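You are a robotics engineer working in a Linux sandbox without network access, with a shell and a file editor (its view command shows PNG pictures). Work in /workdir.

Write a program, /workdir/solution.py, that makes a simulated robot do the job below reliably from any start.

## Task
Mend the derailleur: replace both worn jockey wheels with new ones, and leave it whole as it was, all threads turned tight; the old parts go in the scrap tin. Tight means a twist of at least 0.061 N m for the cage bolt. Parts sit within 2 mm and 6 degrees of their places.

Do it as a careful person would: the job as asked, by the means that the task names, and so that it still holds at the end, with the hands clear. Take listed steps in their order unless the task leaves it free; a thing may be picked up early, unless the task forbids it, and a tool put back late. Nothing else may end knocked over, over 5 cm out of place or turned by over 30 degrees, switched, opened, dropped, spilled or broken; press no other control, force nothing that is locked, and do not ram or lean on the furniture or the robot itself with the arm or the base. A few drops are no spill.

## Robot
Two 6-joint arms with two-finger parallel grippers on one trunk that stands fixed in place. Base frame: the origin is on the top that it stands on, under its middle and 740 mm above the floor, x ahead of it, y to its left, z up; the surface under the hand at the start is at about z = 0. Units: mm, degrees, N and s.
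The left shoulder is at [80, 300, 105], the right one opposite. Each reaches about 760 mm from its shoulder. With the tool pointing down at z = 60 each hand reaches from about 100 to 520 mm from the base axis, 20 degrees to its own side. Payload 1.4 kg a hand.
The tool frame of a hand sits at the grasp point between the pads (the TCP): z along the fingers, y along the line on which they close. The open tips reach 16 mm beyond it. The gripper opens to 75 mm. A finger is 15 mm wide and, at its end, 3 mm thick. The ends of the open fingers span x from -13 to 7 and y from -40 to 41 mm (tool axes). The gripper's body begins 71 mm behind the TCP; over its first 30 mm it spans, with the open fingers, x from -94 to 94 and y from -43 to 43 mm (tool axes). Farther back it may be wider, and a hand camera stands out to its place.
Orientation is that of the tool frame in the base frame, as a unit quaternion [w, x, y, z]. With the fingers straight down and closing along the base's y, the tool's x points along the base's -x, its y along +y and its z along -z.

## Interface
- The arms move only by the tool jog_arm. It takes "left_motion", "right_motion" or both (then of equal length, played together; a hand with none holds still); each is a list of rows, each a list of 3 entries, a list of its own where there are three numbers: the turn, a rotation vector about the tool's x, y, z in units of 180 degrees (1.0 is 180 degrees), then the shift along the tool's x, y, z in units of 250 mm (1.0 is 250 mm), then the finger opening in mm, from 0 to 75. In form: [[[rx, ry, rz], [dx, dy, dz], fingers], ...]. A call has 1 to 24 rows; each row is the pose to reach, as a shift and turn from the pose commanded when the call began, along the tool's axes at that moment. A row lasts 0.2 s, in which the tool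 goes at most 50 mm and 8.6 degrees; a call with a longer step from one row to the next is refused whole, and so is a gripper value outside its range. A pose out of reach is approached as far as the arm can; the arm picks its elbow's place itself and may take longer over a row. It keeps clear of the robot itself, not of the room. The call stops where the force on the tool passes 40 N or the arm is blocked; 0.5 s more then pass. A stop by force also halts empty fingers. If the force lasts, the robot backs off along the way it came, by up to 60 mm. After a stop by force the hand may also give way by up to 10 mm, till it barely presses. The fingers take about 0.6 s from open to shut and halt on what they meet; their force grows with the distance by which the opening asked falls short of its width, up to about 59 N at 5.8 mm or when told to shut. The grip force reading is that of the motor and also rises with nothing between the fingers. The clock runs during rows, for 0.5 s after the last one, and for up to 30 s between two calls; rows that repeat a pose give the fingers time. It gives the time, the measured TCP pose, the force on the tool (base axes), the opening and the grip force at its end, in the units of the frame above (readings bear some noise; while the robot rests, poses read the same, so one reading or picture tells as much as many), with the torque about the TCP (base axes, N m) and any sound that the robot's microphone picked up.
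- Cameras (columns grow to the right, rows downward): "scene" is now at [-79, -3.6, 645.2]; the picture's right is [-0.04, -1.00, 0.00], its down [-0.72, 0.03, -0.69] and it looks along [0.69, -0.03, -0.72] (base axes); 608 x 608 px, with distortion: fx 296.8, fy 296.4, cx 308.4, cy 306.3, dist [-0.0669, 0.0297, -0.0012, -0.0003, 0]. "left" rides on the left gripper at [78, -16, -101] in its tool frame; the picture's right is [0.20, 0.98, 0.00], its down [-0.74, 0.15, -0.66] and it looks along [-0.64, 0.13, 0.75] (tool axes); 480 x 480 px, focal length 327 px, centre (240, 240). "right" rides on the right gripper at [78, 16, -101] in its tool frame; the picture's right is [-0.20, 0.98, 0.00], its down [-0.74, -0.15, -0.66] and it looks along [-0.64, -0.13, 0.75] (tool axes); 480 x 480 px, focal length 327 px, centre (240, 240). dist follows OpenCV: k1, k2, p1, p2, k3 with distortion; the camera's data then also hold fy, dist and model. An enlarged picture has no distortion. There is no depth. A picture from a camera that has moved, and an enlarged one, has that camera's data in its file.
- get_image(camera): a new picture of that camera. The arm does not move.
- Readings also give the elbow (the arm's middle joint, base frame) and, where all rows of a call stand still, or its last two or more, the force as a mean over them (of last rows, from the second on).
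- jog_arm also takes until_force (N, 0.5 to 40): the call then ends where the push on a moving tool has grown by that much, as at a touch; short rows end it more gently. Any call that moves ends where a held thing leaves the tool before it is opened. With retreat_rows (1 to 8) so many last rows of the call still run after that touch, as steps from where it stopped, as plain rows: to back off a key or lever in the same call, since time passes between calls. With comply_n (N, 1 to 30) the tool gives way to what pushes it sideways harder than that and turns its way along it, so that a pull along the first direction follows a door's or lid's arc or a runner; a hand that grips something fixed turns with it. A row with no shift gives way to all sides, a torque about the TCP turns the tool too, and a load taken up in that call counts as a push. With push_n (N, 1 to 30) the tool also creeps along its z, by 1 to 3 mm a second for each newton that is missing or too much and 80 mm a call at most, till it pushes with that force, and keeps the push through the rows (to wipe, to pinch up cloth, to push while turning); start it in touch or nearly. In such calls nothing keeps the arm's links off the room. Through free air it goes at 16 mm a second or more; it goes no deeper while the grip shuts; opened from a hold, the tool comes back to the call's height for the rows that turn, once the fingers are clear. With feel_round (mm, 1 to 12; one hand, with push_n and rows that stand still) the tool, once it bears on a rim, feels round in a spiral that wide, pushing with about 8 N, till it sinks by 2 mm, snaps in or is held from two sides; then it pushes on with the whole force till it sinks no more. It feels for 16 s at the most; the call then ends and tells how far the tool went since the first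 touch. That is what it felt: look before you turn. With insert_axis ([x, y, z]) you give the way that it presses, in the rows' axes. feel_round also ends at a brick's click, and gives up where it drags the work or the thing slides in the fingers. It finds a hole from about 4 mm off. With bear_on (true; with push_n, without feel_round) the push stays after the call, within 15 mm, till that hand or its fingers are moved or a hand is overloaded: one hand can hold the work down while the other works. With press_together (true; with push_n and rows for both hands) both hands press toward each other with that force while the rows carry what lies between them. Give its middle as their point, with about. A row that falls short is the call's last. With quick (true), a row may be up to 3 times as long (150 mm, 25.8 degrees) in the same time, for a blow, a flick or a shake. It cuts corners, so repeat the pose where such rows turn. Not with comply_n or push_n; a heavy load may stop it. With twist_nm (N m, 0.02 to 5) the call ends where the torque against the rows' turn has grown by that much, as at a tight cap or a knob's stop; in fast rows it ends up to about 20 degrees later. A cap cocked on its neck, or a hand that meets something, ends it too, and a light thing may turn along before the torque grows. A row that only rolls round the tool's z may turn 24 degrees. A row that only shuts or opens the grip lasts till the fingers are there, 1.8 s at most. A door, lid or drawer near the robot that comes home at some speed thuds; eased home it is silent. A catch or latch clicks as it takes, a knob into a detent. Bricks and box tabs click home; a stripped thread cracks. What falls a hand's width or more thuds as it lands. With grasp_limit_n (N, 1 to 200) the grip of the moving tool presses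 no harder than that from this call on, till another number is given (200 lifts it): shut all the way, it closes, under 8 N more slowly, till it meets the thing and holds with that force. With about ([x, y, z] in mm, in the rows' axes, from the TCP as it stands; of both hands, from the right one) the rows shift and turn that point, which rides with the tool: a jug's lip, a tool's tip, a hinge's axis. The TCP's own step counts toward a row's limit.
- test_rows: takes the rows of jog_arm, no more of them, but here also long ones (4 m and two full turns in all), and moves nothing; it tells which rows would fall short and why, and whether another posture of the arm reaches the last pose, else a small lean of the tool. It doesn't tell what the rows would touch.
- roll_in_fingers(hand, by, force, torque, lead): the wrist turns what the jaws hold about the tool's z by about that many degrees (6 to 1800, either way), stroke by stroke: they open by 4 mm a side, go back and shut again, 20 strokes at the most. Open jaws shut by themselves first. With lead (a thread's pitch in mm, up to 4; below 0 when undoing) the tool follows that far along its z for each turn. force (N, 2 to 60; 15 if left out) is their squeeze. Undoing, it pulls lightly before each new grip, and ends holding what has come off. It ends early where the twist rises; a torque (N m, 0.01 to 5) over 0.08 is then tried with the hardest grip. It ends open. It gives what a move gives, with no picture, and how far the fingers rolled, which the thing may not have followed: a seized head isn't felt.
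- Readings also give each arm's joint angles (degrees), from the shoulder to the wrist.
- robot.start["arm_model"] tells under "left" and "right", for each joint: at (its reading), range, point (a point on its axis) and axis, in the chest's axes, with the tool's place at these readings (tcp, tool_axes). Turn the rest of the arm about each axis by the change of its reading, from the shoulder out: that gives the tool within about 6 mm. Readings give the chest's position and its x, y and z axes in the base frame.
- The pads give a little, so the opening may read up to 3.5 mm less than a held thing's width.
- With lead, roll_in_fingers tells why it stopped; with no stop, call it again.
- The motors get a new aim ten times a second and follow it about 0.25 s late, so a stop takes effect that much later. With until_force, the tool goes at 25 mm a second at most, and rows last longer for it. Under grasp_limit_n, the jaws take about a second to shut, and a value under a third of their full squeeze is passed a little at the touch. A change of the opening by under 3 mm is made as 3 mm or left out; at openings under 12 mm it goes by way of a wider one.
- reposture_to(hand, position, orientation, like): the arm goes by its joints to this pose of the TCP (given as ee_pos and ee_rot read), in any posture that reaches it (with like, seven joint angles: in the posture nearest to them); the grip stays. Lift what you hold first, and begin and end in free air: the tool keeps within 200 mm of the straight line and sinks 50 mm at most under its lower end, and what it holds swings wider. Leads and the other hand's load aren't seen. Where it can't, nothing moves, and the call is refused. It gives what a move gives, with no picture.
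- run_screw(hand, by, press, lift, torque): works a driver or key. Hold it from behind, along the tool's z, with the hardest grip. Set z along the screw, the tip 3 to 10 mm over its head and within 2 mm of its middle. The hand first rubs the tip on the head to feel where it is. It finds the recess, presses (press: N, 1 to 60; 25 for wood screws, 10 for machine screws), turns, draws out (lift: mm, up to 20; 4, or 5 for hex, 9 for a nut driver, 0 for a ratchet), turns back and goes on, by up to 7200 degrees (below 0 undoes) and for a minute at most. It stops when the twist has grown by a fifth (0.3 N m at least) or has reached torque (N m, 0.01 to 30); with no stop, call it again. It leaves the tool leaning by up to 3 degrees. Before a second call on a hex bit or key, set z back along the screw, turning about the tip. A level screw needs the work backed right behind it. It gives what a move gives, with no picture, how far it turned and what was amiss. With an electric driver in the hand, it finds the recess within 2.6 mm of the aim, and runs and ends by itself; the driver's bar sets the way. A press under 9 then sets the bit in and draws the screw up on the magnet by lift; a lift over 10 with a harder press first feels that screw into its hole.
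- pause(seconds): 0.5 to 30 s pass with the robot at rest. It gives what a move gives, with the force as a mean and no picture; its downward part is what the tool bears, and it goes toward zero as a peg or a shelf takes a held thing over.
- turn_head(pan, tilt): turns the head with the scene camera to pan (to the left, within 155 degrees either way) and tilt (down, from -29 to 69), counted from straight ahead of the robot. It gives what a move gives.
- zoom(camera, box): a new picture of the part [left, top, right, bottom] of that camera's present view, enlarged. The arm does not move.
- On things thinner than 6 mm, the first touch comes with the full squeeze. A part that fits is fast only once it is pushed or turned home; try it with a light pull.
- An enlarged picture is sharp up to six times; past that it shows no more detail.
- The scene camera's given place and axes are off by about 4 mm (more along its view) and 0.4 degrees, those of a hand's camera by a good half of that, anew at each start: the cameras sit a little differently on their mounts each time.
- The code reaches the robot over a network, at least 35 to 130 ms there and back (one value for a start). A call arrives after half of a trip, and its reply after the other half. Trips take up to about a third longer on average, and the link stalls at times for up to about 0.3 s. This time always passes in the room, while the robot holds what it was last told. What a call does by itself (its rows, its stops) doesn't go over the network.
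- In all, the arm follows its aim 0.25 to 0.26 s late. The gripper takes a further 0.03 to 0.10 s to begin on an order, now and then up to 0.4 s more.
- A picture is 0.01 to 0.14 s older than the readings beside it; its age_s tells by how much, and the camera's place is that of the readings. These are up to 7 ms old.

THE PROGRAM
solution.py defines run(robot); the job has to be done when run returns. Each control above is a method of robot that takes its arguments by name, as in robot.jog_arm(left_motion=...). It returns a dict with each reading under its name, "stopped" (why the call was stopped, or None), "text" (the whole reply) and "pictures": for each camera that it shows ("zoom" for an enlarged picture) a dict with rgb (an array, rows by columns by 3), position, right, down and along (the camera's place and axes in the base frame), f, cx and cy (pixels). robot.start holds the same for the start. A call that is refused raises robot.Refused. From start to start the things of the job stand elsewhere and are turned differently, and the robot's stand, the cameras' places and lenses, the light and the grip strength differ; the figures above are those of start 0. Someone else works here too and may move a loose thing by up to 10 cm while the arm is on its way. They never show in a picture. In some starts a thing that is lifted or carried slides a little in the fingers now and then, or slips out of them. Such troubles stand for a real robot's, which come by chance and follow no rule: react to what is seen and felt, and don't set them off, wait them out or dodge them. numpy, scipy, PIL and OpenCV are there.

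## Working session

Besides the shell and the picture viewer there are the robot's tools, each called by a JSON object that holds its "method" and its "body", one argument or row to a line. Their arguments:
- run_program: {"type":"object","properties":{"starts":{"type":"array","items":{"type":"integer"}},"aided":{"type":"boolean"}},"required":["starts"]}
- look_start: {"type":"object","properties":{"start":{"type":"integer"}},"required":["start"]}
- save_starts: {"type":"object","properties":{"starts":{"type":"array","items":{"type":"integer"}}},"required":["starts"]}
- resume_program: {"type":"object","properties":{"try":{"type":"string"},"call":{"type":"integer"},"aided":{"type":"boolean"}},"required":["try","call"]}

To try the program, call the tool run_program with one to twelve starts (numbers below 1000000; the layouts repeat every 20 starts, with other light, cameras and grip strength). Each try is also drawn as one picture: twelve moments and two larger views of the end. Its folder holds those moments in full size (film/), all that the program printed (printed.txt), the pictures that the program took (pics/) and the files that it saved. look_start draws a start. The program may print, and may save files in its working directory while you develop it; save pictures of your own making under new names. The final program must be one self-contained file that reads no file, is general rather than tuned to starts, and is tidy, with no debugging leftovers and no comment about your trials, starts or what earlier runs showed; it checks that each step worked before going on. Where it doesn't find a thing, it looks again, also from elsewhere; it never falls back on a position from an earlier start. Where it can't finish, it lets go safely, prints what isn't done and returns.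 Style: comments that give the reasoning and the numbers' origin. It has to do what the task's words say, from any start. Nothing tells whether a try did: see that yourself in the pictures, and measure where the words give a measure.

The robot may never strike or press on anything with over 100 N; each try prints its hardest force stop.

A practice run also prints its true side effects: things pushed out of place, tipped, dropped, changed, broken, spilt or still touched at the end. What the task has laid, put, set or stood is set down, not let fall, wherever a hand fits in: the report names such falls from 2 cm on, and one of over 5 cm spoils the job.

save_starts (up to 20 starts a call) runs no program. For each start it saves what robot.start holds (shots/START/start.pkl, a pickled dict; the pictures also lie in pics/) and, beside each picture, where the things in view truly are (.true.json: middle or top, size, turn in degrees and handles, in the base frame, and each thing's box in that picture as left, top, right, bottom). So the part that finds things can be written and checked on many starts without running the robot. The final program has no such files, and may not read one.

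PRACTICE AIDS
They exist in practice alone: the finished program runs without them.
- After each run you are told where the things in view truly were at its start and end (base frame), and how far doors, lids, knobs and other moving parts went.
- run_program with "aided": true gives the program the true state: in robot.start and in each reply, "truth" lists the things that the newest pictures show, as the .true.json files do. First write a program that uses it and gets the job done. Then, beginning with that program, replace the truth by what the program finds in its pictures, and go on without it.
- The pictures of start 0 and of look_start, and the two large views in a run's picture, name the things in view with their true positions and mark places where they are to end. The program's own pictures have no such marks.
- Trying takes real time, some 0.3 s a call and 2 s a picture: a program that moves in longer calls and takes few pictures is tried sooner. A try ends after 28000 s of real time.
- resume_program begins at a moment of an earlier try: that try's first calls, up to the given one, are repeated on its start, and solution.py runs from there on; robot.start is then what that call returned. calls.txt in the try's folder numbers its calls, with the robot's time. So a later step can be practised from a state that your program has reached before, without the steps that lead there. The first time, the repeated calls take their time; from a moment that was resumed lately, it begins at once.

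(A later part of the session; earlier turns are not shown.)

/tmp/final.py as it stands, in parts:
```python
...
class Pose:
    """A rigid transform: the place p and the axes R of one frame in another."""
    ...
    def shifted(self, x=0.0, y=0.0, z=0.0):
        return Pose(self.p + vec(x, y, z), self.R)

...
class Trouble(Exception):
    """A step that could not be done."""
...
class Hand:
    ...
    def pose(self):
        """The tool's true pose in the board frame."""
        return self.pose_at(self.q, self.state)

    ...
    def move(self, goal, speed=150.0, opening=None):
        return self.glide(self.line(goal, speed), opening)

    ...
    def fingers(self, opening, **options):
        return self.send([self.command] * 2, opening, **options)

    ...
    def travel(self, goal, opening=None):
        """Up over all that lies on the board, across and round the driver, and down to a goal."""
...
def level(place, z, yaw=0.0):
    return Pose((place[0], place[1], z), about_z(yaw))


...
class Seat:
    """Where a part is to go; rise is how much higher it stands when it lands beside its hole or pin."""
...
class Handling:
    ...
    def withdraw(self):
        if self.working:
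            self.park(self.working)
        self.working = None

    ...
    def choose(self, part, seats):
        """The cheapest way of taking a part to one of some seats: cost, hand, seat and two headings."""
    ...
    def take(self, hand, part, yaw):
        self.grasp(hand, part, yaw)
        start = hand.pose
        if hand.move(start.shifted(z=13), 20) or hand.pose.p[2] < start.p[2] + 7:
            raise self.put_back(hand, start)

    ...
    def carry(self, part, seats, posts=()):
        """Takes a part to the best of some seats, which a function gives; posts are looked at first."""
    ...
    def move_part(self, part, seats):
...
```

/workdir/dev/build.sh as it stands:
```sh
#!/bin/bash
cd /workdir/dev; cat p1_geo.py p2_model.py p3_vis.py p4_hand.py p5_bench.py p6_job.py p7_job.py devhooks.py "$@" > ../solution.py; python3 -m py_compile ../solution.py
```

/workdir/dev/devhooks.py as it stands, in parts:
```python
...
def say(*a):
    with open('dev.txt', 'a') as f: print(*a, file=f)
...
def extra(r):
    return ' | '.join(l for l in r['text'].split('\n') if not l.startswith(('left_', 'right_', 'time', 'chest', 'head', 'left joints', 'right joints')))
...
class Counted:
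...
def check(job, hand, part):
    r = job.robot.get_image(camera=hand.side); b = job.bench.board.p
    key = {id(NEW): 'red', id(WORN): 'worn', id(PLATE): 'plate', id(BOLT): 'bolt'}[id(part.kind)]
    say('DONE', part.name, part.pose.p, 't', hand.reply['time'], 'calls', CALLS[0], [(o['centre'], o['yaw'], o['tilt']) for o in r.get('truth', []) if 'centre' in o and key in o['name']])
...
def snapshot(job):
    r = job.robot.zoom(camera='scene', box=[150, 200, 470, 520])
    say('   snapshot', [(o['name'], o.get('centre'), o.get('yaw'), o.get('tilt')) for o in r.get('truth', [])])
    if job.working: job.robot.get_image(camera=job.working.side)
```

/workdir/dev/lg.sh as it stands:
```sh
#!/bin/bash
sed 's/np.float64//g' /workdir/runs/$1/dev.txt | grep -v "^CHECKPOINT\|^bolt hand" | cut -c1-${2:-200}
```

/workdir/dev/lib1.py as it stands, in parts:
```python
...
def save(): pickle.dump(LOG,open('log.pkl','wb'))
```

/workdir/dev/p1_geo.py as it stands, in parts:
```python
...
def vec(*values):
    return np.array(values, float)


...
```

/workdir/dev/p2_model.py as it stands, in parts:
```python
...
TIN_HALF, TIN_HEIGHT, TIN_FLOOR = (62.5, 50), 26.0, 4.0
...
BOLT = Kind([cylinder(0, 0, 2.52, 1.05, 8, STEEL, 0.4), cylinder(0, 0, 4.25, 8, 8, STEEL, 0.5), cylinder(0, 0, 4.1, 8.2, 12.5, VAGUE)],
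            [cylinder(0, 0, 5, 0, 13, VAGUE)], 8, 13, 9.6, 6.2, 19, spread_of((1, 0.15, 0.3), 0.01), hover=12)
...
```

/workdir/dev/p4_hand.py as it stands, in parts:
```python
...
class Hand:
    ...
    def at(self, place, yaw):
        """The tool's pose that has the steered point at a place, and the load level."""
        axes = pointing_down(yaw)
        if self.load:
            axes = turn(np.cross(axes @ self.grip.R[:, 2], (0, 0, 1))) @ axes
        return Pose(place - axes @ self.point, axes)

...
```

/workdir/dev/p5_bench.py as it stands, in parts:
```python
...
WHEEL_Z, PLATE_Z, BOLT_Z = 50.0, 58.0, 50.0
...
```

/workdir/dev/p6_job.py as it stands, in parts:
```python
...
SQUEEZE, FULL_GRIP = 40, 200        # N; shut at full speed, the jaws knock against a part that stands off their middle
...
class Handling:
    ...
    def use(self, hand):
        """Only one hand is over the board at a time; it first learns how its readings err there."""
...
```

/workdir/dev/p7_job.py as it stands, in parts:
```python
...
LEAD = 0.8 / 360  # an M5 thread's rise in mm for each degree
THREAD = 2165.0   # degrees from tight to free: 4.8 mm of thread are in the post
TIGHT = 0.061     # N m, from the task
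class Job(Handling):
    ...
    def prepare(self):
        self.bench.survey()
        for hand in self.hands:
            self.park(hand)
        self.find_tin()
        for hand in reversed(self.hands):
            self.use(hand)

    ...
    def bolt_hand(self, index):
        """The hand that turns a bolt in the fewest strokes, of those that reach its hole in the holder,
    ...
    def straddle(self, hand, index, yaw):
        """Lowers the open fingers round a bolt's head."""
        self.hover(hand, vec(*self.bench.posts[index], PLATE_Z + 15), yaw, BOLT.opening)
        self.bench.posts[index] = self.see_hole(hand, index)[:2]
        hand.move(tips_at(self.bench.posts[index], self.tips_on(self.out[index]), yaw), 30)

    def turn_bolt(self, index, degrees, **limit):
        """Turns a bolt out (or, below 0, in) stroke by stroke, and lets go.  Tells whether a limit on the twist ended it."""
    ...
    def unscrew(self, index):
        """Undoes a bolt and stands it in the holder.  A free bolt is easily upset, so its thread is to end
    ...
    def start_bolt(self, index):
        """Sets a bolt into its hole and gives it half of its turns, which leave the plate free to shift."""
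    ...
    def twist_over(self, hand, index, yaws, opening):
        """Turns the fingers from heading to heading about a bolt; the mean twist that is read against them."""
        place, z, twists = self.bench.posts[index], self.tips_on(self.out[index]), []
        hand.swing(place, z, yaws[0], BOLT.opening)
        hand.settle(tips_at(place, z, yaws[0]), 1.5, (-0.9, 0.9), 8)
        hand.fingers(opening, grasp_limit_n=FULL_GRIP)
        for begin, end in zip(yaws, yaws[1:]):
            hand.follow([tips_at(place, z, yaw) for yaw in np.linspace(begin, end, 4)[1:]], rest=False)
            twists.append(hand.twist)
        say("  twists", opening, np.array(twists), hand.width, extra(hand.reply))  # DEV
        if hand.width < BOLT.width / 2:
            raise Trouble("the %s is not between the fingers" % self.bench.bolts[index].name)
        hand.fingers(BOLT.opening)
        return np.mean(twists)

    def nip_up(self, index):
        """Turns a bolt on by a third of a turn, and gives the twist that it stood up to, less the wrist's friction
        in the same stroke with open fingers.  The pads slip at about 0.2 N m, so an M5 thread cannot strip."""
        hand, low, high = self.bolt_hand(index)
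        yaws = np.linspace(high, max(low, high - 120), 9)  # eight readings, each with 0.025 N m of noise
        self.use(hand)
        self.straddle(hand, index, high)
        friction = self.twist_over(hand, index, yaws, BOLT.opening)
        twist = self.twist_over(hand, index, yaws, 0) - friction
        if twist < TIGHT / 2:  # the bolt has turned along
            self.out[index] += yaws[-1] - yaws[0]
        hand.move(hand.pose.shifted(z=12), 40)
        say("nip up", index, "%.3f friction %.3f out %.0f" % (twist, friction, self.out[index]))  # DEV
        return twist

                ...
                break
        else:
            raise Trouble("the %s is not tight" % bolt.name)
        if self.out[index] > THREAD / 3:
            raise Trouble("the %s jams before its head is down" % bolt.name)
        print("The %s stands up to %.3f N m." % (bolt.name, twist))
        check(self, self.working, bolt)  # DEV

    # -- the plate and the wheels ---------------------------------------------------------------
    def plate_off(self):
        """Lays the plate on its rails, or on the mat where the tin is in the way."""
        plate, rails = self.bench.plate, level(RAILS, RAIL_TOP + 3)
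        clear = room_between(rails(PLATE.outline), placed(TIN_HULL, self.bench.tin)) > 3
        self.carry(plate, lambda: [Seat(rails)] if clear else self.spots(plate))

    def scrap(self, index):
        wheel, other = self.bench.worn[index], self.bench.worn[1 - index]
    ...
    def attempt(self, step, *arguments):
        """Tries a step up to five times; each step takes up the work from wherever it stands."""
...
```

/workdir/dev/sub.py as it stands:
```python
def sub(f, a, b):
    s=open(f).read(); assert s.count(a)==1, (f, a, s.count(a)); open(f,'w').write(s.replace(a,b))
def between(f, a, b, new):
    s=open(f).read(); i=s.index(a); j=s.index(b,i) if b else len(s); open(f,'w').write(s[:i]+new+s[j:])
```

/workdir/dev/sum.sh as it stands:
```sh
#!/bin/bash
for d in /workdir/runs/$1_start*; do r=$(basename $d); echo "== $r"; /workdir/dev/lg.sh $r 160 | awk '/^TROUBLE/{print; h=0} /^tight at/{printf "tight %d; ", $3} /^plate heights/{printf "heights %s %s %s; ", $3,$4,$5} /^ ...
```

{"method": "run_program", "body": {
  "starts": [100,101,103,106,107,112,113,118],
  "aided": true
}}

```text
start 100: the program ran to its end; ended at 1290 s after 734 calls; force stops 0; side effects: none; picture: runs/037_start100/film.png
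truly, at the start (base frame, mm): red jockey wheel middle [265.0, 90.0, 25.0], turned -90.0 degrees; red jockey wheel middle [265.0, 175.0, 25.0], turned -90.0 degrees; silver cage plate middle [295.0, -55.0, 56.0], turned -90.0 degrees; worn jockey wheel middle [295.0, -19.0, 50.0], turned -90.0 degrees; worn jockey wheel middle [295.0, -91.0, 50.0], turned -90.0 degrees; scrap tin top [380.0, -270.0, 13.0], turned -90.0 degrees; scrap tin middle [380.0, -270.0, 22.0], turned -90.0 degrees; yellow hex driver middle [420.0, -165.0, 71.0], turned -90.0 degrees; derailleur job board middle [335.0, -55.0, 25.0], turned -90.0 degrees; long-cage derailleur middle [349.0, -30.0, 32.0], turned -90.0 degrees; derailleur leaflet middle [594.0, -30.0, 133.0], turned -91.0 degrees
truly, at the end (base frame, mm): red jockey wheel middle [294.0, -91.0, 50.0], turned -63.0 degrees; red jockey wheel middle [295.0, -19.0, 50.0], turned -168.0 degrees; silver cage plate middle [294.0, -55.0, 56.0], turned -91.0 degrees; cage bolt middle [295.0, -19.0, 57.0], turned -3.0 degrees; cage bolt middle [294.0, -91.0, 57.0], turned -43.0 degrees; worn jockey wheel middle [407.0, -270.0, 17.0], turned -146.0 degrees; worn jockey wheel middle [354.0, -269.0, 17.0], turned -131.0 degrees; scrap tin top [380.0, -271.0, 13.0], turned -90.0 degrees; scrap tin middle [380.0, -271.0, 22.0], turned -90.0 degrees; yellow hex driver middle [420.0, -166.0, 71.0], turned -90.0 degrees; derailleur job board middle [334.0, -56.0, 25.0], turned -90.0 degrees
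The left cage bolt stands up to 0.106 N m.
The right cage bolt stands up to 0.130 N m.
Both jockey wheels are replaced and both bolts are tight.

start 101: the program ran to its end; ended at 1308 s after 750 calls; force stops 0; side effects: none; picture: runs/037_start101/film.png
truly, at the start (base frame, mm): red jockey wheel middle [265.0, 140.0, 25.0], turned -90.0 degrees; red jockey wheel middle [265.0, 225.0, 25.0], turned -90.0 degrees; silver cage plate middle [295.0, -5.0, 56.0], turned -90.0 degrees; worn jockey wheel middle [295.0, 31.0, 50.0], turned -90.0 degrees; worn jockey wheel middle [295.0, -41.0, 50.0], turned -90.0 degrees; scrap tin top [380.0, -220.0, 13.0], turned -90.0 degrees; scrap tin middle [380.0, -220.0, 22.0], turned -90.0 degrees; yellow hex driver middle [420.0, -115.0, 71.0], turned -90.0 degrees; long-cage derailleur middle [349.0, 20.0, 32.0], turned -90.0 degrees; derailleur job board middle [335.0, -5.0, 25.0], turned -90.0 degrees; derailleur leaflet middle [594.0, -29.0, 133.0], turned -87.0 degrees
truly, at the end (base frame, mm): red jockey wheel middle [294.0, -40.0, 50.0], turned 165.0 degrees; red jockey wheel middle [295.0, 32.0, 50.0], turned 177.0 degrees; silver cage plate middle [294.0, -4.0, 56.0], turned -91.0 degrees; cage bolt middle [295.0, 32.0, 57.0], turned -4.0 degrees; cage bolt middle [294.0, -40.0, 57.0], turned 1.0 degrees; worn jockey wheel middle [405.0, -219.0, 17.0], turned -140.0 degrees; worn jockey wheel middle [352.0, -219.0, 17.0], turned -132.0 degrees; scrap tin top [380.0, -220.0, 13.0], turned -90.0 degrees; scrap tin middle [380.0, -220.0, 22.0], turned -90.0 degrees; yellow hex driver middle [420.0, -115.0, 71.0], turned -90.0 degrees; long-cage derailleur middle [348.0, 20.0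, 32.0], turned -91.0 degrees
The left cage bolt stands up to 0.108 N m.
The right cage bolt stands up to 0.096 N m.
Both jockey wheels are replaced and both bolts are tight.

start 103: the program ran to its end; ended at 1332 s after 760 calls; force stops 0; side effects: none; picture: runs/037_start103/film.png
truly, at the start (base frame, mm): red jockey wheel middle [265.0, 140.0, 25.0], turned -90.0 degrees; red jockey wheel middle [265.0, 225.0, 25.0], turned -90.0 degrees; silver cage plate middle [295.0, -5.0, 56.0], turned -90.0 degrees; worn jockey wheel middle [295.0, 31.0, 50.0], turned -90.0 degrees; worn jockey wheel middle [295.0, -41.0, 50.0], turned -90.0 degrees; scrap tin top [380.0, -220.0, 13.0], turned -90.0 degrees; scrap tin middle [380.0, -220.0, 22.0], turned -90.0 degrees; yellow hex driver middle [420.0, -115.0, 71.0], turned -90.0 degrees; long-cage derailleur middle [349.0, 20.0, 32.0], turned -90.0 degrees; derailleur job board middle [335.0, -5.0, 25.0], turned -90.0 degrees; derailleur leaflet middle [605.0, -23.0, 133.0], turned -90.0 degrees
truly, at the end (base frame, mm): red jockey wheel middle [294.0, -40.0, 50.0], turned 174.0 degrees; red jockey wheel middle [295.0, 32.0, 50.0], turned 178.0 degrees; silver cage plate middle [295.0, -4.0, 56.0], turned -91.0 degrees; cage bolt middle [295.0, 32.0, 57.0], turned -41.0 degrees; cage bolt middle [294.0, -40.0, 57.0], turned -20.0 degrees; worn jockey wheel middle [406.0, -219.0, 17.0], turned -141.0 degrees; worn jockey wheel middle [354.0, -220.0, 17.0], turned -132.0 degrees; scrap tin top [380.0, -220.0, 13.0], turned -90.0 degrees; scrap tin middle [380.0, -220.0, 22.0], turned -90.0 degrees; yellow hex driver middle [420.0, -115.0, 71.0], turned -90.0 degrees; long-cage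 derailleur middle [349.0, 20.0, 32.0], turned -91.0 degrees
The left cage bolt stands up to 0.115 N m.
The right cage bolt stands up to 0.094 N m.
Both jockey wheels are replaced and both bolts are tight.

start 106: the program ran to its end; ended at 1390 s after 762 calls; force stops 0; side effects: none; picture: runs/037_start106/film.png
truly, at the start (base frame, mm): red jockey wheel middle [265.0, 190.0, 25.0], turned -90.0 degrees; red jockey wheel middle [265.0, 275.0, 25.0], turned -90.0 degrees; silver cage plate middle [295.0, 45.0, 56.0], turned -90.0 degrees; worn jockey wheel middle [295.0, 81.0, 50.0], turned -90.0 degrees; worn jockey wheel middle [295.0, 9.0, 50.0], turned -90.0 degrees; scrap tin top [380.0, -170.0, 13.0], turned -90.0 degrees; scrap tin middle [380.0, -170.0, 22.0], turned -90.0 degrees; long-cage derailleur middle [349.0, 70.0, 32.0], turned -90.0 degrees; yellow hex driver middle [420.0, -65.0, 71.0], turned -90.0 degrees; derailleur job board middle [335.0, 45.0, 25.0], turned -90.0 degrees; derailleur leaflet middle [585.0, 45.0, 133.0], turned -90.0 degrees
truly, at the end (base frame, mm): red jockey wheel middle [294.0, 9.0, 50.0], turned -108.0 degrees; red jockey wheel middle [295.0, 81.0, 50.0], turned 174.0 degrees; silver cage plate middle [294.0, 45.0, 56.0], turned -91.0 degrees; cage bolt middle [295.0, 81.0, 57.0], turned -13.0 degrees; cage bolt middle [294.0, 9.0, 57.0], turned -29.0 degrees; worn jockey wheel middle [403.0, -169.0, 17.0], turned 129.0 degrees; worn jockey wheel middle [350.0, -170.0, 17.0], turned -139.0 degrees; scrap tin top [380.0, -170.0, 13.0], turned -90.0 degrees; scrap tin middle [380.0, -170.0, 22.0], turned -90.0 degrees; long-cage derailleur middle [348.0, 69.0, 32.0], turned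 -91.0 degrees
The left cage bolt stands up to 0.141 N m.
The right cage bolt stands up to 0.091 N m.
Both jockey wheels are replaced and both bolts are tight.

start 107: the program ran to its end; ended at 1293 s after 709 calls; force stops 0; side effects: none; picture: runs/037_start107/film.png
truly, at the start (base frame, mm): red jockey wheel middle [265.0, 190.0, 25.0], turned -90.0 degrees; red jockey wheel middle [265.0, 275.0, 25.0], turned -90.0 degrees; silver cage plate middle [295.0, 45.0, 56.0], turned -90.0 degrees; worn jockey wheel middle [295.0, 81.0, 50.0], turned -90.0 degrees; worn jockey wheel middle [295.0, 9.0, 50.0], turned -90.0 degrees; scrap tin top [380.0, -170.0, 13.0], turned -90.0 degrees; scrap tin middle [380.0, -170.0, 22.0], turned -90.0 degrees; long-cage derailleur middle [349.0, 70.0, 32.0], turned -90.0 degrees; yellow hex driver middle [420.0, -65.0, 71.0], turned -90.0 degrees; derailleur job board middle [335.0, 45.0, 25.0], turned -90.0 degrees; derailleur leaflet middle [591.0, 48.0, 133.0], turned -89.0 degrees
truly, at the end (base frame, mm): red jockey wheel middle [294.0, 9.0, 50.0], turned -109.0 degrees; red jockey wheel middle [295.0, 81.0, 50.0], turned 172.0 degrees; silver cage plate middle [294.0, 45.0, 56.0], turned -90.0 degrees; cage bolt middle [295.0, 81.0, 57.0], turned -9.0 degrees; cage bolt middle [294.0, 9.0, 57.0], turned 50.0 degrees; worn jockey wheel middle [404.0, -170.0, 17.0], turned 167.0 degrees; worn jockey wheel middle [355.0, -170.0, 17.0], turned -133.0 degrees; scrap tin top [380.0, -170.0, 13.0], turned -90.0 degrees; scrap tin middle [380.0, -170.0, 22.0], turned -90.0 degrees; long-cage derailleur middle [348.0, 69.0, 32.0], turned -90.0 degrees
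The left cage bolt stands up to 0.104 N m.
The right cage bolt stands up to 0.086 N m.
Both jockey wheels are replaced and both bolts are tight.

start 112: the program ran to its end; ended at 1249 s after 689 calls; force stops 0; side effects: none; picture: runs/037_start112/film.png
truly, at the start (base frame, mm): red jockey wheel middle [265.0, 40.0, 25.0], turned -90.0 degrees; red jockey wheel middle [265.0, 125.0, 25.0], turned -90.0 degrees; silver cage plate middle [295.0, -105.0, 56.0], turned -90.0 degrees; worn jockey wheel middle [295.0, -69.0, 50.0], turned -90.0 degrees; worn jockey wheel middle [295.0, -141.0, 50.0], turned -90.0 degrees; scrap tin top [380.0, -320.0, 13.0], turned -90.0 degrees; scrap tin middle [380.0, -320.0, 22.0], turned -90.0 degrees; yellow hex driver middle [420.0, -215.0, 71.0], turned -90.0 degrees; derailleur job board middle [335.0, -105.0, 25.0], turned -90.0 degrees; long-cage derailleur middle [349.0, -80.0, 32.0], turned -90.0 degrees; derailleur leaflet middle [591.0, -75.0, 133.0], turned -88.0 degrees
truly, at the end (base frame, mm): red jockey wheel middle [294.0, -141.0, 50.0], turned -107.0 degrees; red jockey wheel middle [296.0, -68.0, 50.0], turned -12.0 degrees; silver cage plate middle [294.0, -104.0, 56.0], turned -91.0 degrees; cage bolt middle [295.0, -68.0, 57.0], turned 17.0 degrees; cage bolt middle [294.0, -140.0, 57.0], turned -47.0 degrees; worn jockey wheel middle [407.0, -321.0, 17.0], turned -143.0 degrees; worn jockey wheel middle [355.0, -320.0, 17.0], turned -138.0 degrees; scrap tin top [380.0, -320.0, 13.0], turned -90.0 degrees; scrap tin middle [380.0, -320.0, 22.0], turned -90.0 degrees; yellow hex driver middle [420.0, -215.0, 71.0], turned -90.0 degrees; derailleur job board middle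 [335.0, -105.0, 25.0], turned -90.0 degrees
The left cage bolt stands up to 0.116 N m.
The right cage bolt stands up to 0.075 N m.
Both jockey wheels are replaced and both bolts are tight.

start 113: the program ran to its end; ended at 1199 s after 625 calls; force stops 0; side effects: none; picture: runs/037_start113/film.png
truly, at the start (base frame, mm): red jockey wheel middle [215.0, 90.0, 25.0], turned -90.0 degrees; red jockey wheel middle [215.0, 175.0, 25.0], turned -90.0 degrees; silver cage plate middle [245.0, -55.0, 56.0], turned -90.0 degrees; worn jockey wheel middle [245.0, -19.0, 50.0], turned -90.0 degrees; worn jockey wheel middle [245.0, -91.0, 50.0], turned -90.0 degrees; scrap tin top [280.0, -182.0, 13.0], turned -177.0 degrees; yellow hex driver middle [370.0, -165.0, 71.0], turned -90.0 degrees; scrap tin middle [280.0, -182.0, 22.0], turned -177.0 degrees; derailleur job board middle [285.0, -55.0, 25.0], turned -90.0 degrees; derailleur leaflet middle [532.0, -24.0, 133.0], turned -90.0 degrees; long-cage derailleur middle [299.0, -30.0, 32.0], turned -90.0 degrees
truly, at the end (base frame, mm): red jockey wheel middle [244.0, -91.0, 50.0], turned -119.0 degrees; red jockey wheel middle [245.0, -18.0, 50.0], turned -156.0 degrees; silver cage plate middle [244.0, -54.0, 56.0], turned -91.0 degrees; cage bolt middle [245.0, -18.0, 57.0], turned -51.0 degrees; cage bolt middle [244.0, -90.0, 57.0], turned -39.0 degrees; worn jockey wheel middle [281.0, -208.0, 17.0], turned -51.0 degrees; worn jockey wheel middle [279.0, -157.0, 17.0], turned -40.0 degrees; scrap tin top [280.0, -182.0, 13.0], turned -177.0 degrees; scrap tin middle [280.0, -182.0, 22.0], turned -177.0 degrees; yellow hex driver middle [370.0, -165.0, 71.0], turned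 -90.0 degrees; derailleur job board middle [285.0, -55.0, 25.0], turned -90.0 degrees
The left cage bolt stands up to 0.075 N m.
The right cage bolt stands up to 0.116 N m.
Both jockey wheels are replaced and both bolts are tight.

start 118: the program ran to its end; ended at 1343 s after 757 calls; force stops 0; side effects: none; picture: runs/037_start118/film.png
truly, at the start (base frame, mm): red jockey wheel middle [215.0, 140.0, 25.0], turned -90.0 degrees; red jockey wheel middle [215.0, 225.0, 25.0], turned -90.0 degrees; silver cage plate middle [245.0, -5.0, 56.0], turned -90.0 degrees; worn jockey wheel middle [245.0, 31.0, 50.0], turned -90.0 degrees; worn jockey wheel middle [245.0, -41.0, 50.0], turned -90.0 degrees; scrap tin top [330.0, -220.0, 13.0], turned -90.0 degrees; scrap tin middle [330.0, -220.0, 22.0], turned -90.0 degrees; yellow hex driver middle [370.0, -115.0, 71.0], turned -90.0 degrees; long-cage derailleur middle [299.0, 20.0, 32.0], turned -90.0 degrees; derailleur leaflet middle [551.0, -29.0, 133.0], turned -89.0 degrees; derailleur job board middle [285.0, -5.0, 25.0], turned -90.0 degrees
truly, at the end (base frame, mm): red jockey wheel middle [244.0, -40.0, 50.0], turned -33.0 degrees; red jockey wheel middle [245.0, 32.0, 50.0], turned -177.0 degrees; silver cage plate middle [245.0, -5.0, 56.0], turned -91.0 degrees; cage bolt middle [245.0, 31.0, 57.0], turned 47.0 degrees; cage bolt middle [244.0, -41.0, 57.0], turned -73.0 degrees; worn jockey wheel middle [357.0, -219.0, 17.0], turned -149.0 degrees; worn jockey wheel middle [304.0, -219.0, 17.0], turned -135.0 degrees; scrap tin top [330.0, -220.0, 13.0], turned -90.0 degrees; scrap tin middle [330.0, -220.0, 22.0], turned -90.0 degrees; yellow hex driver middle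 [370.0, -115.0, 71.0], turned -90.0 degrees; long-cage derailleur middle [299.0, 19.0, 32.0], turned -91.0 degrees
The left cage bolt stands up to 0.084 N m.
The right cage bolt stands up to 0.083 N m.
Both jockey wheels are replaced and both bolts are tight.
```

```bash
cd /workdir; dev/sum.sh 037; grep -h "^nip up\|^  twists" runs/037_*/dev.txt | cut -c1-150
```

```text
== 037_start100
lcagebo:1; rcagebo:1; rnewwhe:1; lnewwhe:2; cplate[:3; heights [0.35 0.34] [-0.34; rcagebo:2; lcagebo:2; tight -4; tight 23; 
== 037_start101
TROUBLE the right hand was stopped in a stroke (stopped in row 3 (right hand): the held thing left the tool; the commanded pose is now the measured one) [93, 21
lcagebo:1; rcagebo:1; rnewwhe:1; lnewwhe:1; cplate[:2; heights [0.28 0.33] [-0.; rcagebo:2; lcagebo:7; tight 16; tight 16; tight -23; 
== 037_start103
TROUBLE the left cage bolt is not between the fingers [62, 135.3]
lcagebo:1; rcagebo:1; rnewwhe:8; lnewwhe:1; cplate[:2; heights [0.23 0.31] [; rcagebo:2; lcagebo:2; tight -6; tight 21; 
== 037_start106
lcagebo:2; rcagebo:1; rnewwhe:4; lnewwhe:1; cplate[:8; heights [ 0.15 -0.04]; rcagebo:2; lcagebo:2; tight -2; tight -31; 
== 037_start107
lcagebo:3; rcagebo:1; rnewwhe:1; lnewwhe:1; cplate[:4; heights [-0.06 0.27] [; rcagebo:2; lcagebo:2; tight -13; tight -16; 
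== 037_start112
lcagebo:1; rcagebo:1; rnewwhe:1; lnewwhe:1; cplate[:2; heights [0.37 0.35] [; rcagebo:2; lcagebo:2; tight -16; tight 5; tight -11; 
== 037_start113
lcagebo:1; rcagebo:1; rnewwhe:1; lnewwhe:1; cplate[:2; heights [0.32 0.31] [; rcagebo:2; lcagebo:2; tight -10; tight 0; 
== 037_start118
lcagebo:1; rcagebo:1; rnewwhe:1; lnewwhe:1; cplate[:2; heights [0.15 0.33] [-0.05; rcagebo:2; lcagebo:2; tight -3; tight 21; tight 21; tight 16; 
  twists 19 [ 0.02  0.03  0.01  0.09 -0.01  0.04  0.    0.01] 19.0 
  twists 0 [0.09 0.08 0.14 0.17 0.13 0.11 0.11 0.21] 6.2 
nip up 1 0.106 friction 0.024 out -5
  twists 19 [0.04 0.01 0.   0.03 0.04 0.01 0.03 0.05] 19.0 
  twists 0 [0.11 0.12 0.09 0.1  0.21 0.25 0.23 0.14] 6.9 
nip up 0 0.130 friction 0.026 out 24
  twists 19 [0.   0.05 0.07 0.01 0.02 0.08 0.02 0.03] 18.7 
  twists 0 [ 0.06 -0.02  0.17  0.19  0.16  0.08 -0.01  0.19] 6.3 
nip up 1 0.067 friction 0.035 out 17
  twists 19 [0.02 0.05 0.04 0.04 0.02 0.07 0.03 0.01] 19.1 
  twists 0 [0.18 0.14 0.13 0.2  0.2  0.13 0.02 0.14] 6.1 
nip up 1 0.108 friction 0.035 out 16
  twists 19 [0.01 0.02 0.01 0.02 0.05 0.06 0.   0.06] 19.1 
  twists 0 [-0.06  0.15  0.21  0.15  0.15  0.05  0.1   0.25] 6.5 
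nip up 0 0.096 friction 0.029 out -24
  twists 19 [ 0.01  0.06  0.02  0.05  0.04  0.07 -0.03  0.01] 19.1 
  twists 0 [0.12 0.19 0.21 0.16 0.07 0.02 0.24 0.14] 6.8 
nip up 1 0.115 friction 0.029 out -7
  twists 19 [0.04 0.02 0.01 0.04 0.07 0.03 0.02 0.04] 19.1 
  twists 0 [ 0.11  0.06  0.15  0.19  0.21  0.19  0.12 -0.01] 6.5 
nip up 0 0.094 friction 0.034 out 22
  twists 19 [ 0.02  0.05  0.    0.09  0.    0.04  0.02 -0.02] 19.2 
  twists 0 [0.14 0.22 0.2  0.14 0.05 0.19 0.23 0.16] 7.0 
nip up 1 0.141 friction 0.025 out -2
  twists 19 [0.04 0.07 0.01 0.07 0.03 0.02 0.04 0.04] 18.7 
  twists 0 [ 0.08  0.06  0.2   0.18  0.09 -0.01  0.26  0.19] 6.8 
nip up 0 0.091 friction 0.040 out -32
  twists 19 [0.07 0.06 0.01 0.03 0.06 0.03 0.03 0.04] 19.1 
  twists 0 [0.12 0.23 0.17 0.06 0.02 0.23 0.21 0.12] 6.9 
nip up 1 0.104 friction 0.041 out -13
  twists 19 [0.02 0.05 0.05 0.01 0.04 0.04 0.07 0.04] 18.7 
  twists 0 [0.12 0.13 0.13 0.12 0.13 0.1  0.17 0.11] 7.0 
nip up 0 0.086 friction 0.040 out -16
  twists 19 [0.01 0.04 0.   0.04 0.03 0.04 0.01 0.05] 18.7 
  twists 0 [0.13 0.18 0.22 0.1  0.01 0.22 0.14 0.15] 7.0 
nip up 1 0.116 friction 0.028 out -17
  twists 19 [0.05 0.04 0.05 0.03 0.09 0.03 0.05 0.09] 19.1 
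  twists 0 [0.18 0.19 0.11 0.   0.07 0.16 0.15 0.04] 6.6 
nip up 0 0.059 friction 0.054 out 6
  twists 19 [0.04 0.04 0.05 0.07 0.05 0.   0.02 0.07] 19.1 
  twists 0 [0.03 0.19 0.15 0.06 0.02 0.22 0.17 0.1 ] 6.6 
nip up 0 0.075 friction 0.043 out -12
  twists 19 [0.03 0.02 0.05 0.02 0.04 0.06 0.05 0.05] 18.7 
  twists 0 [0.12 0.13 0.15 0.08 0.1  0.12 0.1  0.12] 6.8 
nip up 1 0.075 friction 0.040 out -11
  twists 19 [0.06 0.04 0.07 0.05 0.03 0.04 0.01 0.04] 19.1 
  twists 0 [ 0.17  0.27  0.17  0.11 -0.02  0.18  0.2   0.19] 6.9 
nip up 0 0.116 friction 0.043 out -0
  twists 19 [0.04 0.04 0.01 0.04 0.05 0.01 0.05 0.02] 18.5 
  twists 0 [0.08 0.16 0.09 0.11 0.12 0.16 0.13 0.08] 7.0 
nip up 1 0.084 friction 0.033 out -3
  twists 19 [0.05 0.05 0.07 0.04 0.02 0.08 0.06 0.03] 19.2 
  twists 0 [ 0.06 -0.06  0.12  0.29  0.17  0.15  0.    0.13] 5.9 
nip up 0 0.057 friction 0.050 out 22
  twists 19 [0.04 0.02 0.07 0.01 0.03 0.07 0.01 0.05] 19.2 
  twists 0 [0.17 0.16 0.02 0.08 0.21 0.13 0.06 0.01] 5.9 
nip up 0 0.068 friction 0.038 out 22
  twists 19 [ 0.05  0.01  0.07  0.03 -0.01  0.02  0.02  0.03] 19.2 
  twists 0 [ 0.21  0.17  0.07 -0.01  0.2   0.19  0.06 -0.01] 6.3 
nip up 0 0.083 friction 0.028 out 16
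```

```bash
cd /workdir/dev; python3 homes.py 037 | tail -40
```

```text
37_start100 plate r yaw 90 n 3 fwd 0.02 side -0.05 z 0.26 ref [np.float64(-0.07)] yaw fit-posts -0.43 dist 72.09
37_start101 plate r yaw 90 n 2 fwd 0.16 side 0.11 z 0.20 ref [np.float64(-0.35)] yaw fit-posts -0.44 dist 72.14
37_start103 plate r yaw 90 n 2 fwd -0.01 side -0.21 z -0.18 ref [np.float64(-0.18)] yaw fit-posts -0.22 dist 72.16
37_start106 plate r yaw 90 n 8 fwd 0.48 side -0.14 z -0.31 ref [np.float64(0.11)] yaw fit-posts -0.11 dist 72.20
37_start107 plate r yaw 90 n 4 fwd 0.51 side -0.25 z -0.42 ref [np.float64(0.34)] yaw fit-posts -0.52 dist 72.12
37_start112 plate r yaw 90 n 2 fwd -0.12 side 0.04 z 0.25 ref [np.float64(-0.19)] yaw fit-posts -0.40 dist 72.19
37_start113 plate r yaw 90 n 2 fwd 0.36 side -0.11 z -0.06 ref [np.float64(0.15)] yaw fit-posts -0.30 dist 72.21
37_start118 plate r yaw 90 n 2 fwd 0.45 side -0.26 z -0.26 ref [np.float64(-0.09)] yaw fit-posts -0.32 dist 72.14
('bolt', 'l') 2 mean [-0.12  0.11  0.22  2.  ] median [-0.12  0.11  0.22  2.  ] std [0.2  0.01 0.1  0.  ]
('bolt', 'r') 14 mean [-0.08 -0.04  0.16  2.36] median [-0.03 -0.09  0.17  2.  ] std [0.29 0.25 0.24 1.29]
('holder', 'l') 4 mean [ 0.31  0.38 -0.79  1.75] median [ 0.35  0.38 -0.68  1.5 ] std [0.35 0.19 0.23 0.83]
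('holder', 'r') 12 mean [-0.65 -0.68 -0.16  1.  ] median [-0.75 -0.66 -0.18  1.  ] std [0.43 0.33 0.14 0.  ]
('plate', 'r') 8 mean [ 0.23 -0.11 -0.07  3.12] median [ 0.26 -0.12 -0.12  2.  ] std [0.23 0.13 0.25 1.96]
('wheel', 'l') 11 mean [ 0.28 -0.   -0.7   2.  ] median [ 0.21 -0.05 -0.69  1.  ] std [0.33 0.28 0.22 2.09]
('wheel', 'r') 5 mean [ 0.41 -0.14 -1.02  1.  ] median [ 0.49 -0.13 -0.99  1.  ] std [0.29 0.18 0.15 0.  ]
```

View /workdir/runs/037_start113/film.png

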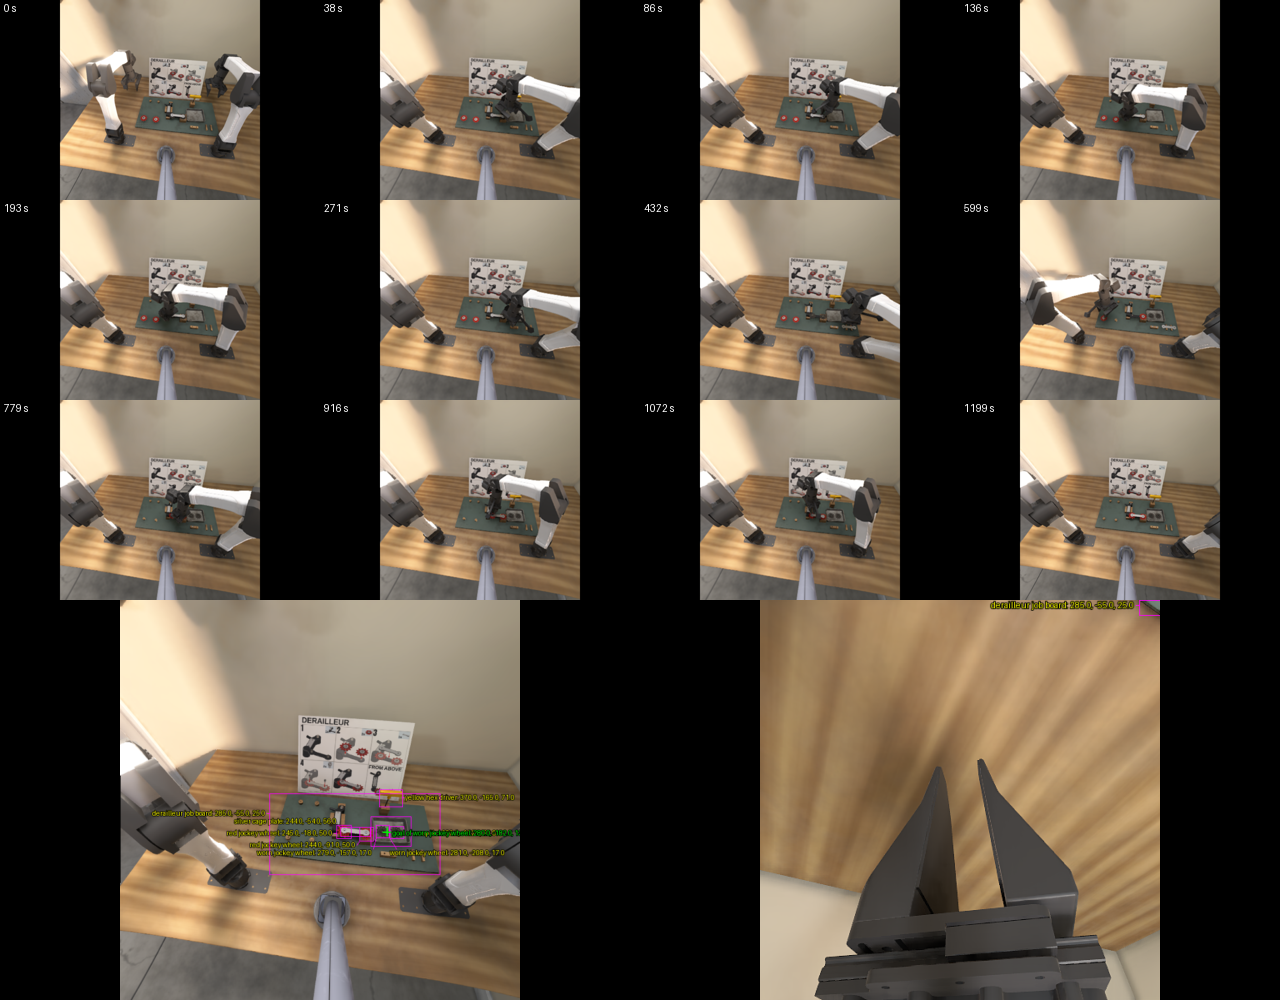

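```bash
cd /workdir; dev/lg.sh 037_start101 220 | grep -B8 -A6 "^TROUBLE" | cut -c1-220; dev/lg.sh 037_start103 220 | grep -B8 -A6 "^TROUBLE" | cut -c1-220; echo; python3 - <<'E'
import glob,re,numpy as np
# second strokes with limit 2*TIGHT in older runs
n=s=0
for f in sorted(glob.glob('/workdir/runs/03[56]_*/dev.txt')):
    L=[l for l in open(f) if l.startswith(('tight at','stroke'))]
    for i,l in enumerate(L):
        if l.startswith('tight at') and i+1<len(L):
            n+=1; s+='torque grew' in L[i+1]
            if 'torque grew' not in L[i+1]: print(f.split('/')[3],l.strip(),L[i+1][:150].strip())
print(n,s)
E
```

```text
stroke 1 173 r t 139.1 tip [-41.64  36.88  59.21] yaw 137.0 tilt 0.3 w 7.1 grip 52.8 F [3.5 4.2 0.5] T [0.0, 0.06, -0.05]  
stroke 1 346 r t 147.0 tip [-41.43  36.69  61.06] yaw 137.3 tilt 0.1 w 6.9 grip 53.2 F [1.5 2.4 1.1] T [-0.02, 0.03, -0.01]  
stroke 1 519 r t 157.2 tip [-40.91  36.15  61.55] yaw 136.9 tilt 0.0 w 6.1 grip 53.1 F [2.7 3.2 1.2] T [0.0, 0.04, -0.04]  
stroke 1 693 r t 169.7 tip [-41.98  37.28  61.82] yaw 137.1 tilt 0.2 w 6.1 grip 53.1 F [ 0.   1.4 -1. ] T [0.08, 0.03, -0.04]  
  fit 7 hole 1 24 0.8 [-39.91  -0.39  58.  ] yaw 0.0 tilt 0.0 moved [ 0.09 -0.39 -0.  ] [-0.  0.  0.]
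stroke 1 866 r t 177.4 tip [-41.26  36.41  62.13] yaw 136.8 tilt 0.3 w 6.1 grip 53.2 F [2.6 2.9 1.7] T [0.02, 0.03, -0.06]  
stroke 1 1039 r t 191.0 tip [-40.03  35.43  62.98] yaw 136.9 tilt 0.3 w 6.1 grip 53.1 F [2.8 3.8 1.2] T [0.0, 0.06, -0.04]  
stroke 1 1211 r t 199.3 tip [-40.67  37.18  62.96] yaw 137.3 tilt 0.3 w 6.1 grip 52.8 F [2.5 4.5 1.9] T [-0.05, 0.07, -0.02]  
TROUBLE the right hand was stopped in a stroke (stopped in row 3 (right hand): the held thing left the tool; the commanded pose is now the measured one) [93, 211.8]
   snapshot [('red jockey wheel', [265.0, 140.0, 25.0], -90.0, 0), ('red jockey wheel', [265.0, 225.0, 25.0], -90.0, 0), ('silver cage plate', [295.0, -5.0, 56.0], -90.0, 0), ('cage bolt', [295.0, 31.0, 60.0], -129.0, 0)
  fit 8 hole 1 44 0.88 [-39.97   0.16  58.  ] yaw -0.0 tilt 0.0 moved [ 0.03  0.16 -0.  ] [ 0.  0. -0.]
stroke 1 1385 r t 226.3 tip [-40.61  36.97  63.99] yaw 136.6 tilt 0.1 w 6.1 grip 53.2 F [2.8 3.2 1.9] T [-0.07, 0.07, -0.02]  
  fit 9 hole 1 23 1.0 [-40.54   0.99  58.  ] yaw 0.0 tilt 0.0 moved [-0.54  0.99 -0.  ] [-0.  0.  0.]
stroke 1 1557 r t 239.9 tip [-40.93  36.25  63.22] yaw 136.4 tilt 0.5 w 6.7 grip 53.3 F [3.2 3.4 1. ] T [-0.01, 0.06, -0.06]  
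stroke 1 1730 r t 248.3 tip [-41.01  36.62  63.27] yaw 136.6 tilt 0.4 w 6.9 grip 53.1 F [2.5 3.2 0.7] T [-0.03, 0.04, -0.03]  
stroke 0 463 r t 84.8 tip [-40.11 -37.05  62.  ] yaw 112.5 tilt 0.5 w 6.8 grip 59.1 F [2.6 1.5 1.3] T [-0.01, 0.04, -0.1]  
stroke 0 618 r t 92.1 tip [-39.85 -36.86  62.39] yaw 112.8 tilt 0.4 w 6.1 grip 58.8 F [3.4 3.8 1.3] T [-0.04, 0.12, -0.04]  
  fit 4 hole 0 40 0.93 [-39.16  -0.93  58.  ] yaw 0.0 tilt 0.0 moved [ 0.84 -0.93  0.  ] [-0. -0.  0.]
stroke 0 773 r t 99.5 tip [-39.94 -36.62  62.11] yaw 113.0 tilt 0.3 w 6.8 grip 59.3 F [ 0.3 -1.3  0.5] T [0.05, -0.06, -0.03]  
stroke 0 928 r t 108.0 tip [-40.14 -36.52  62.21] yaw 112.9 tilt 0.3 w 6.8 grip 59.0 F [2.6 3.1 1.2] T [0.0, 0.08, -0.04]  
STEP 3 taking out the left cage bolt [49, 111.1]
  fit 5 hole 1 31 0.82 [-40.14  -0.74  58.  ] yaw 0.0 tilt 0.0 moved [-0.14 -0.74  0.  ] [ 0. -0.  0.]
stroke 1 0 r t 135.3 tip [-39.77  36.17  62.74] yaw 137.9 tilt 0.5 w 0.0 grip 44.9 F [2.1 3.3 1.8] T [-0.06, 0.09, -0.07]  
TROUBLE the left cage bolt is not between the fingers [62, 135.3]
   snapshot [('red jockey wheel', [265.0, 140.0, 25.0], -90.0, 0), ('red jockey wheel', [265.0, 225.0, 25.0], -90.0, 0), ('silver cage plate', [295.0, -6.0, 56.0], -89.0, 0), ('cage bolt', [295.0, 30.0, 57.0], -89.0, 0),
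  fit 6 hole 1 36 0.8 [-40.15  -0.78  58.  ] yaw -0.0 tilt 0.0 moved [-0.15 -0.78 -0.  ] [ 0. -0. -0.]
stroke 1 0 r t 160.2 tip [-41.85  35.73  60.21] yaw 138.1 tilt 0.1 w 6.8 grip 59.2 F [1.7 1.8 0.8] T [0.06, -0.05, -0.03]  
  fit 7 hole 1 21 0.78 [-40.42  -0.65  58.  ] yaw 0.0 tilt 0.0 moved [-0.42 -0.65  0.  ] [-0.  0.  0.]
stroke 1 173 r t 172.2 tip [-40.02  35.77  61.65] yaw 137.9 tilt 0.1 w 6.8 grip 58.9 F [2.1 3.3 1.4] T [-0.03, 0.1, -0.03]  
stroke 1 346 r t 181.1 tip [-41.63  36.36  61.34] yaw 137.8 tilt 0.2 w 6.8 grip 59.1 F [3.5 3.7 1.7] T [0.0, 0.03, -0.02]  

035_start64 tight at -31.097322398089915 stroke 0 0 r t 1302.7 tip [-38.66 -36.08  59.98] yaw 17.5 tilt 0.1 w 7.3 grip 52.0 F [3.3 2.4 0.4] T [0.08, 0.01, 0.06]
035_start68 tight at 334.9092575582295 stroke 1 0 r t 1738.2 tip [-37.8   35.28  60.26] yaw 24.8 tilt 0.7 w 6.6 grip 58.0 F [-0.1  1.6  0.2] T [0.04, -0.04, 0.03]
036_start91 tight at 171.48957932605754 stroke 1 0 r t 1228.7 tip [-37.59  35.38  60.58] yaw 23.7 tilt 0.3 w 6.6 grip 58.1 F [ 1.3  2.6 -0.5] T [-0.06, -0.02, -0.01]
35 32
```

```bash
cd /workdir/dev; python3 - <<'E'
from sub import *
sub('p7_job.py','''        """Turns the fingers from heading to heading about a bolt; the mean twist that is read against them."""''',
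'''        """Turns the fingers from heading to heading about a bolt, and gives the twist that is read against them.
        The pads stick and slip while the thread keeps the most that it has had, so the higher half counts."""''')
sub('p7_job.py','''        return np.mean(twists)
''','''        return np.mean(sorted(twists)[len(twists) // 2:])
''')
between('p7_job.py','    def nip_up(self, index):','    # -- the plate and the wheels','''    def tightness(self, index):
        """The twist that a bolt stands up to over a third of a turn, less the wrist's friction in the same
        stroke with open fingers.  The pads slip at about 0.2 N m, far too little to strip an M5 thread."""
        hand, low, high = self.bolt_hand(index)
        yaws = np.linspace(high, max(low, high - 120), 9)  # eight readings, each with 0.025 N m of noise
        self.use(hand)
        self.straddle(hand, index, high)
        friction = self.twist_over(hand, index, yaws, BOLT.opening)
        twist = self.twist_over(hand, index, yaws, 0) - friction
        hand.move(hand.pose.shifted(z=12), 40)
        say("nip up", index, "%.3f friction %.3f out %.0f" % (twist, friction, self.out[index]))  # DEV
        return twist

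    def tighten(self, index):
        """Runs a bolt in till the twist rises, and nips it up with twice the twist that is asked for.  The arm's
        own friction may end a stroke early, so this goes on till it measures tight with a third to spare."""
        bolt = self.bench.bolts[index]
        self.start_bolt(index)
        for _ in range(6):
            if not self.turn_bolt(index, -1.5 * THREAD, twist_nm=1.3 * TIGHT):
                self.out[index], bolt.pose = THREAD, level(bolt.pose.p, BOLT_Z + LEAD * THREAD)
                self.unscrew(index)
                raise Trouble("the thread of the %s did not catch" % bolt.name)
            say("tight at", self.out[index])  # DEV
            self.turn_bolt(index, -120, twist_nm=2 * TIGHT)
            twist = self.tightness(index)
            if twist >= 1.3 * TIGHT:
                break
        else:
            raise Trouble("the %s is not tight" % bolt.name)
        if self.out[index] > THREAD / 3:
            raise Trouble("the %s jams before its head is down" % bolt.name)
        print("The %s stands up to %.3f N m." % (bolt.name, twist))
        check(self, self.working, bolt)  # DEV

''')
sub('p7_job.py','''say("  twists", opening, np.array(twists), hand.width, extra(hand.reply))''','''say("  twists", opening, np.array(twists), hand.width, hand.place, extra(hand.reply))''')
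E
cat > e22.py <<'E'
def run(robot):
    robot = Counted(robot)
    try:
        job = Job(robot); B = job.bench
        job.prepare()
        w0, w1 = B.new
        say("TEST 1: wheel moved on the mat")
        home = w0.pose
        job.move_part(w0, [Seat(level((10, 185), 13))])
        w0.pose = home
        job.attempt(lambda: job.carry(w0, lambda: [Seat(level((25, 135), 13))]))
        snapshot(job)
        say("TEST 2: wheel dropped")
        cost, hand, seat, yaw, there = job.choose(w1, [Seat(level((-10, 220), 13))])
        job.use(hand); job.take(hand, w1, yaw)
        hand.travel(hand.at(vec(-10, 215, 80), there))
        hand.load = None; hand.fingers(62); hand.fingers(0, grasp_limit_n=SQUEEZE); say(extra(hand.reply)); hand.load = w1
        snapshot(job)
        job.attempt(lambda: job.carry(w1, lambda: [Seat(level((-105, 60), 13))]))
        snapshot(job)
        say("TEST 3: tin moved")
        B.tin = B.tin.shifted(x=-60, y=40)
        job.attempt(lambda: job.carry(w1, lambda: [Seat(Pose(B.tin(vec(-26, 0, TIN_FLOOR + 4))))]))
        snapshot(job)
        say("TEST 4: tin moved a little")
        B.tin = B.tin.shifted(x=-5, y=14)
        job.attempt(lambda: job.carry(w0, lambda: [Seat(Pose(B.tin(vec(26, 0, TIN_FLOOR + 4))))]))
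        snapshot(job)
        job.withdraw()
    finally: save()
E
./build.sh e22.py
```

```text
(no output)
```

{"method": "run_program", "body": {
  "starts": [100,107],
  "aided": true
}}

```text
start 100: the program ran to its end; ended at 415 s after 237 calls; force stops 0; side effects: none; picture: runs/038_start100/film.png
truly, at the start (base frame, mm): red jockey wheel middle [265.0, 90.0, 25.0], turned -90.0 degrees; red jockey wheel middle [265.0, 175.0, 25.0], turned -90.0 degrees; silver cage plate middle [295.0, -55.0, 56.0], turned -90.0 degrees; worn jockey wheel middle [295.0, -19.0, 50.0], turned -90.0 degrees; worn jockey wheel middle [295.0, -91.0, 50.0], turned -90.0 degrees; scrap tin top [380.0, -270.0, 13.0], turned -90.0 degrees; scrap tin middle [380.0, -270.0, 22.0], turned -90.0 degrees; yellow hex driver middle [420.0, -165.0, 71.0], turned -90.0 degrees; derailleur job board middle [335.0, -55.0, 25.0], turned -90.0 degrees; long-cage derailleur middle [349.0, -30.0, 32.0], turned -90.0 degrees; derailleur leaflet middle [594.0, -30.0, 133.0], turned -91.0 degrees
truly, at the end (base frame, mm): red jockey wheel middle [408.0, -272.0, 17.0], turned 95.0 degrees; red jockey wheel middle [355.0, -271.0, 17.0], turned -166.0 degrees; silver cage plate middle [295.0, -55.0, 56.0], turned -90.0 degrees; cage bolt middle [295.0, -19.0, 57.0], turned -90.0 degrees; cage bolt middle [295.0, -91.0, 57.0], turned -90.0 degrees; worn jockey wheel middle [295.0, -19.0, 50.0], turned -92.0 degrees; worn jockey wheel middle [295.0, -91.0, 50.0], turned -90.0 degrees; scrap tin top [380.0, -270.0, 13.0], turned -90.0 degrees; scrap tin middle [380.0, -270.0, 22.0], turned -90.0 degrees; yellow hex driver middle [420.0, -165.0, 71.0],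 turned -90.0 degrees; derailleur job board middle [335.0, -55.0, 25.0], turned -90.0 degrees

start 107: the program ran to its end; ended at 456 s after 244 calls; force stops 0; side effects: none; picture: runs/038_start107/film.png
truly, at the start (base frame, mm): red jockey wheel middle [265.0, 190.0, 25.0], turned -90.0 degrees; red jockey wheel middle [265.0, 275.0, 25.0], turned -90.0 degrees; silver cage plate middle [295.0, 45.0, 56.0], turned -90.0 degrees; worn jockey wheel middle [295.0, 81.0, 50.0], turned -90.0 degrees; worn jockey wheel middle [295.0, 9.0, 50.0], turned -90.0 degrees; scrap tin top [380.0, -170.0, 13.0], turned -90.0 degrees; scrap tin middle [380.0, -170.0, 22.0], turned -90.0 degrees; long-cage derailleur middle [349.0, 70.0, 32.0], turned -90.0 degrees; yellow hex driver middle [420.0, -65.0, 71.0], turned -90.0 degrees; derailleur job board middle [335.0, 45.0, 25.0], turned -90.0 degrees; derailleur leaflet middle [591.0, 48.0, 133.0], turned -89.0 degrees
truly, at the end (base frame, mm): red jockey wheel middle [407.0, -176.0, 17.0], turned -163.0 degrees; red jockey wheel middle [358.0, -174.0, 17.0], turned 115.0 degrees; silver cage plate middle [296.0, 45.0, 56.0], turned -90.0 degrees; cage bolt middle [295.0, 81.0, 57.0], turned -90.0 degrees; cage bolt middle [296.0, 9.0, 57.0], turned -90.0 degrees; worn jockey wheel middle [296.0, 81.0, 50.0], turned -105.0 degrees; worn jockey wheel middle [296.0, 9.0, 50.0], turned -90.0 degrees; scrap tin top [380.0, -170.0, 13.0], turned -90.0 degrees; scrap tin middle [380.0, -170.0, 22.0], turned -90.0 degrees; long-cage derailleur middle [349.0, 70.0, 32.0], turned -90.0 degrees
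```

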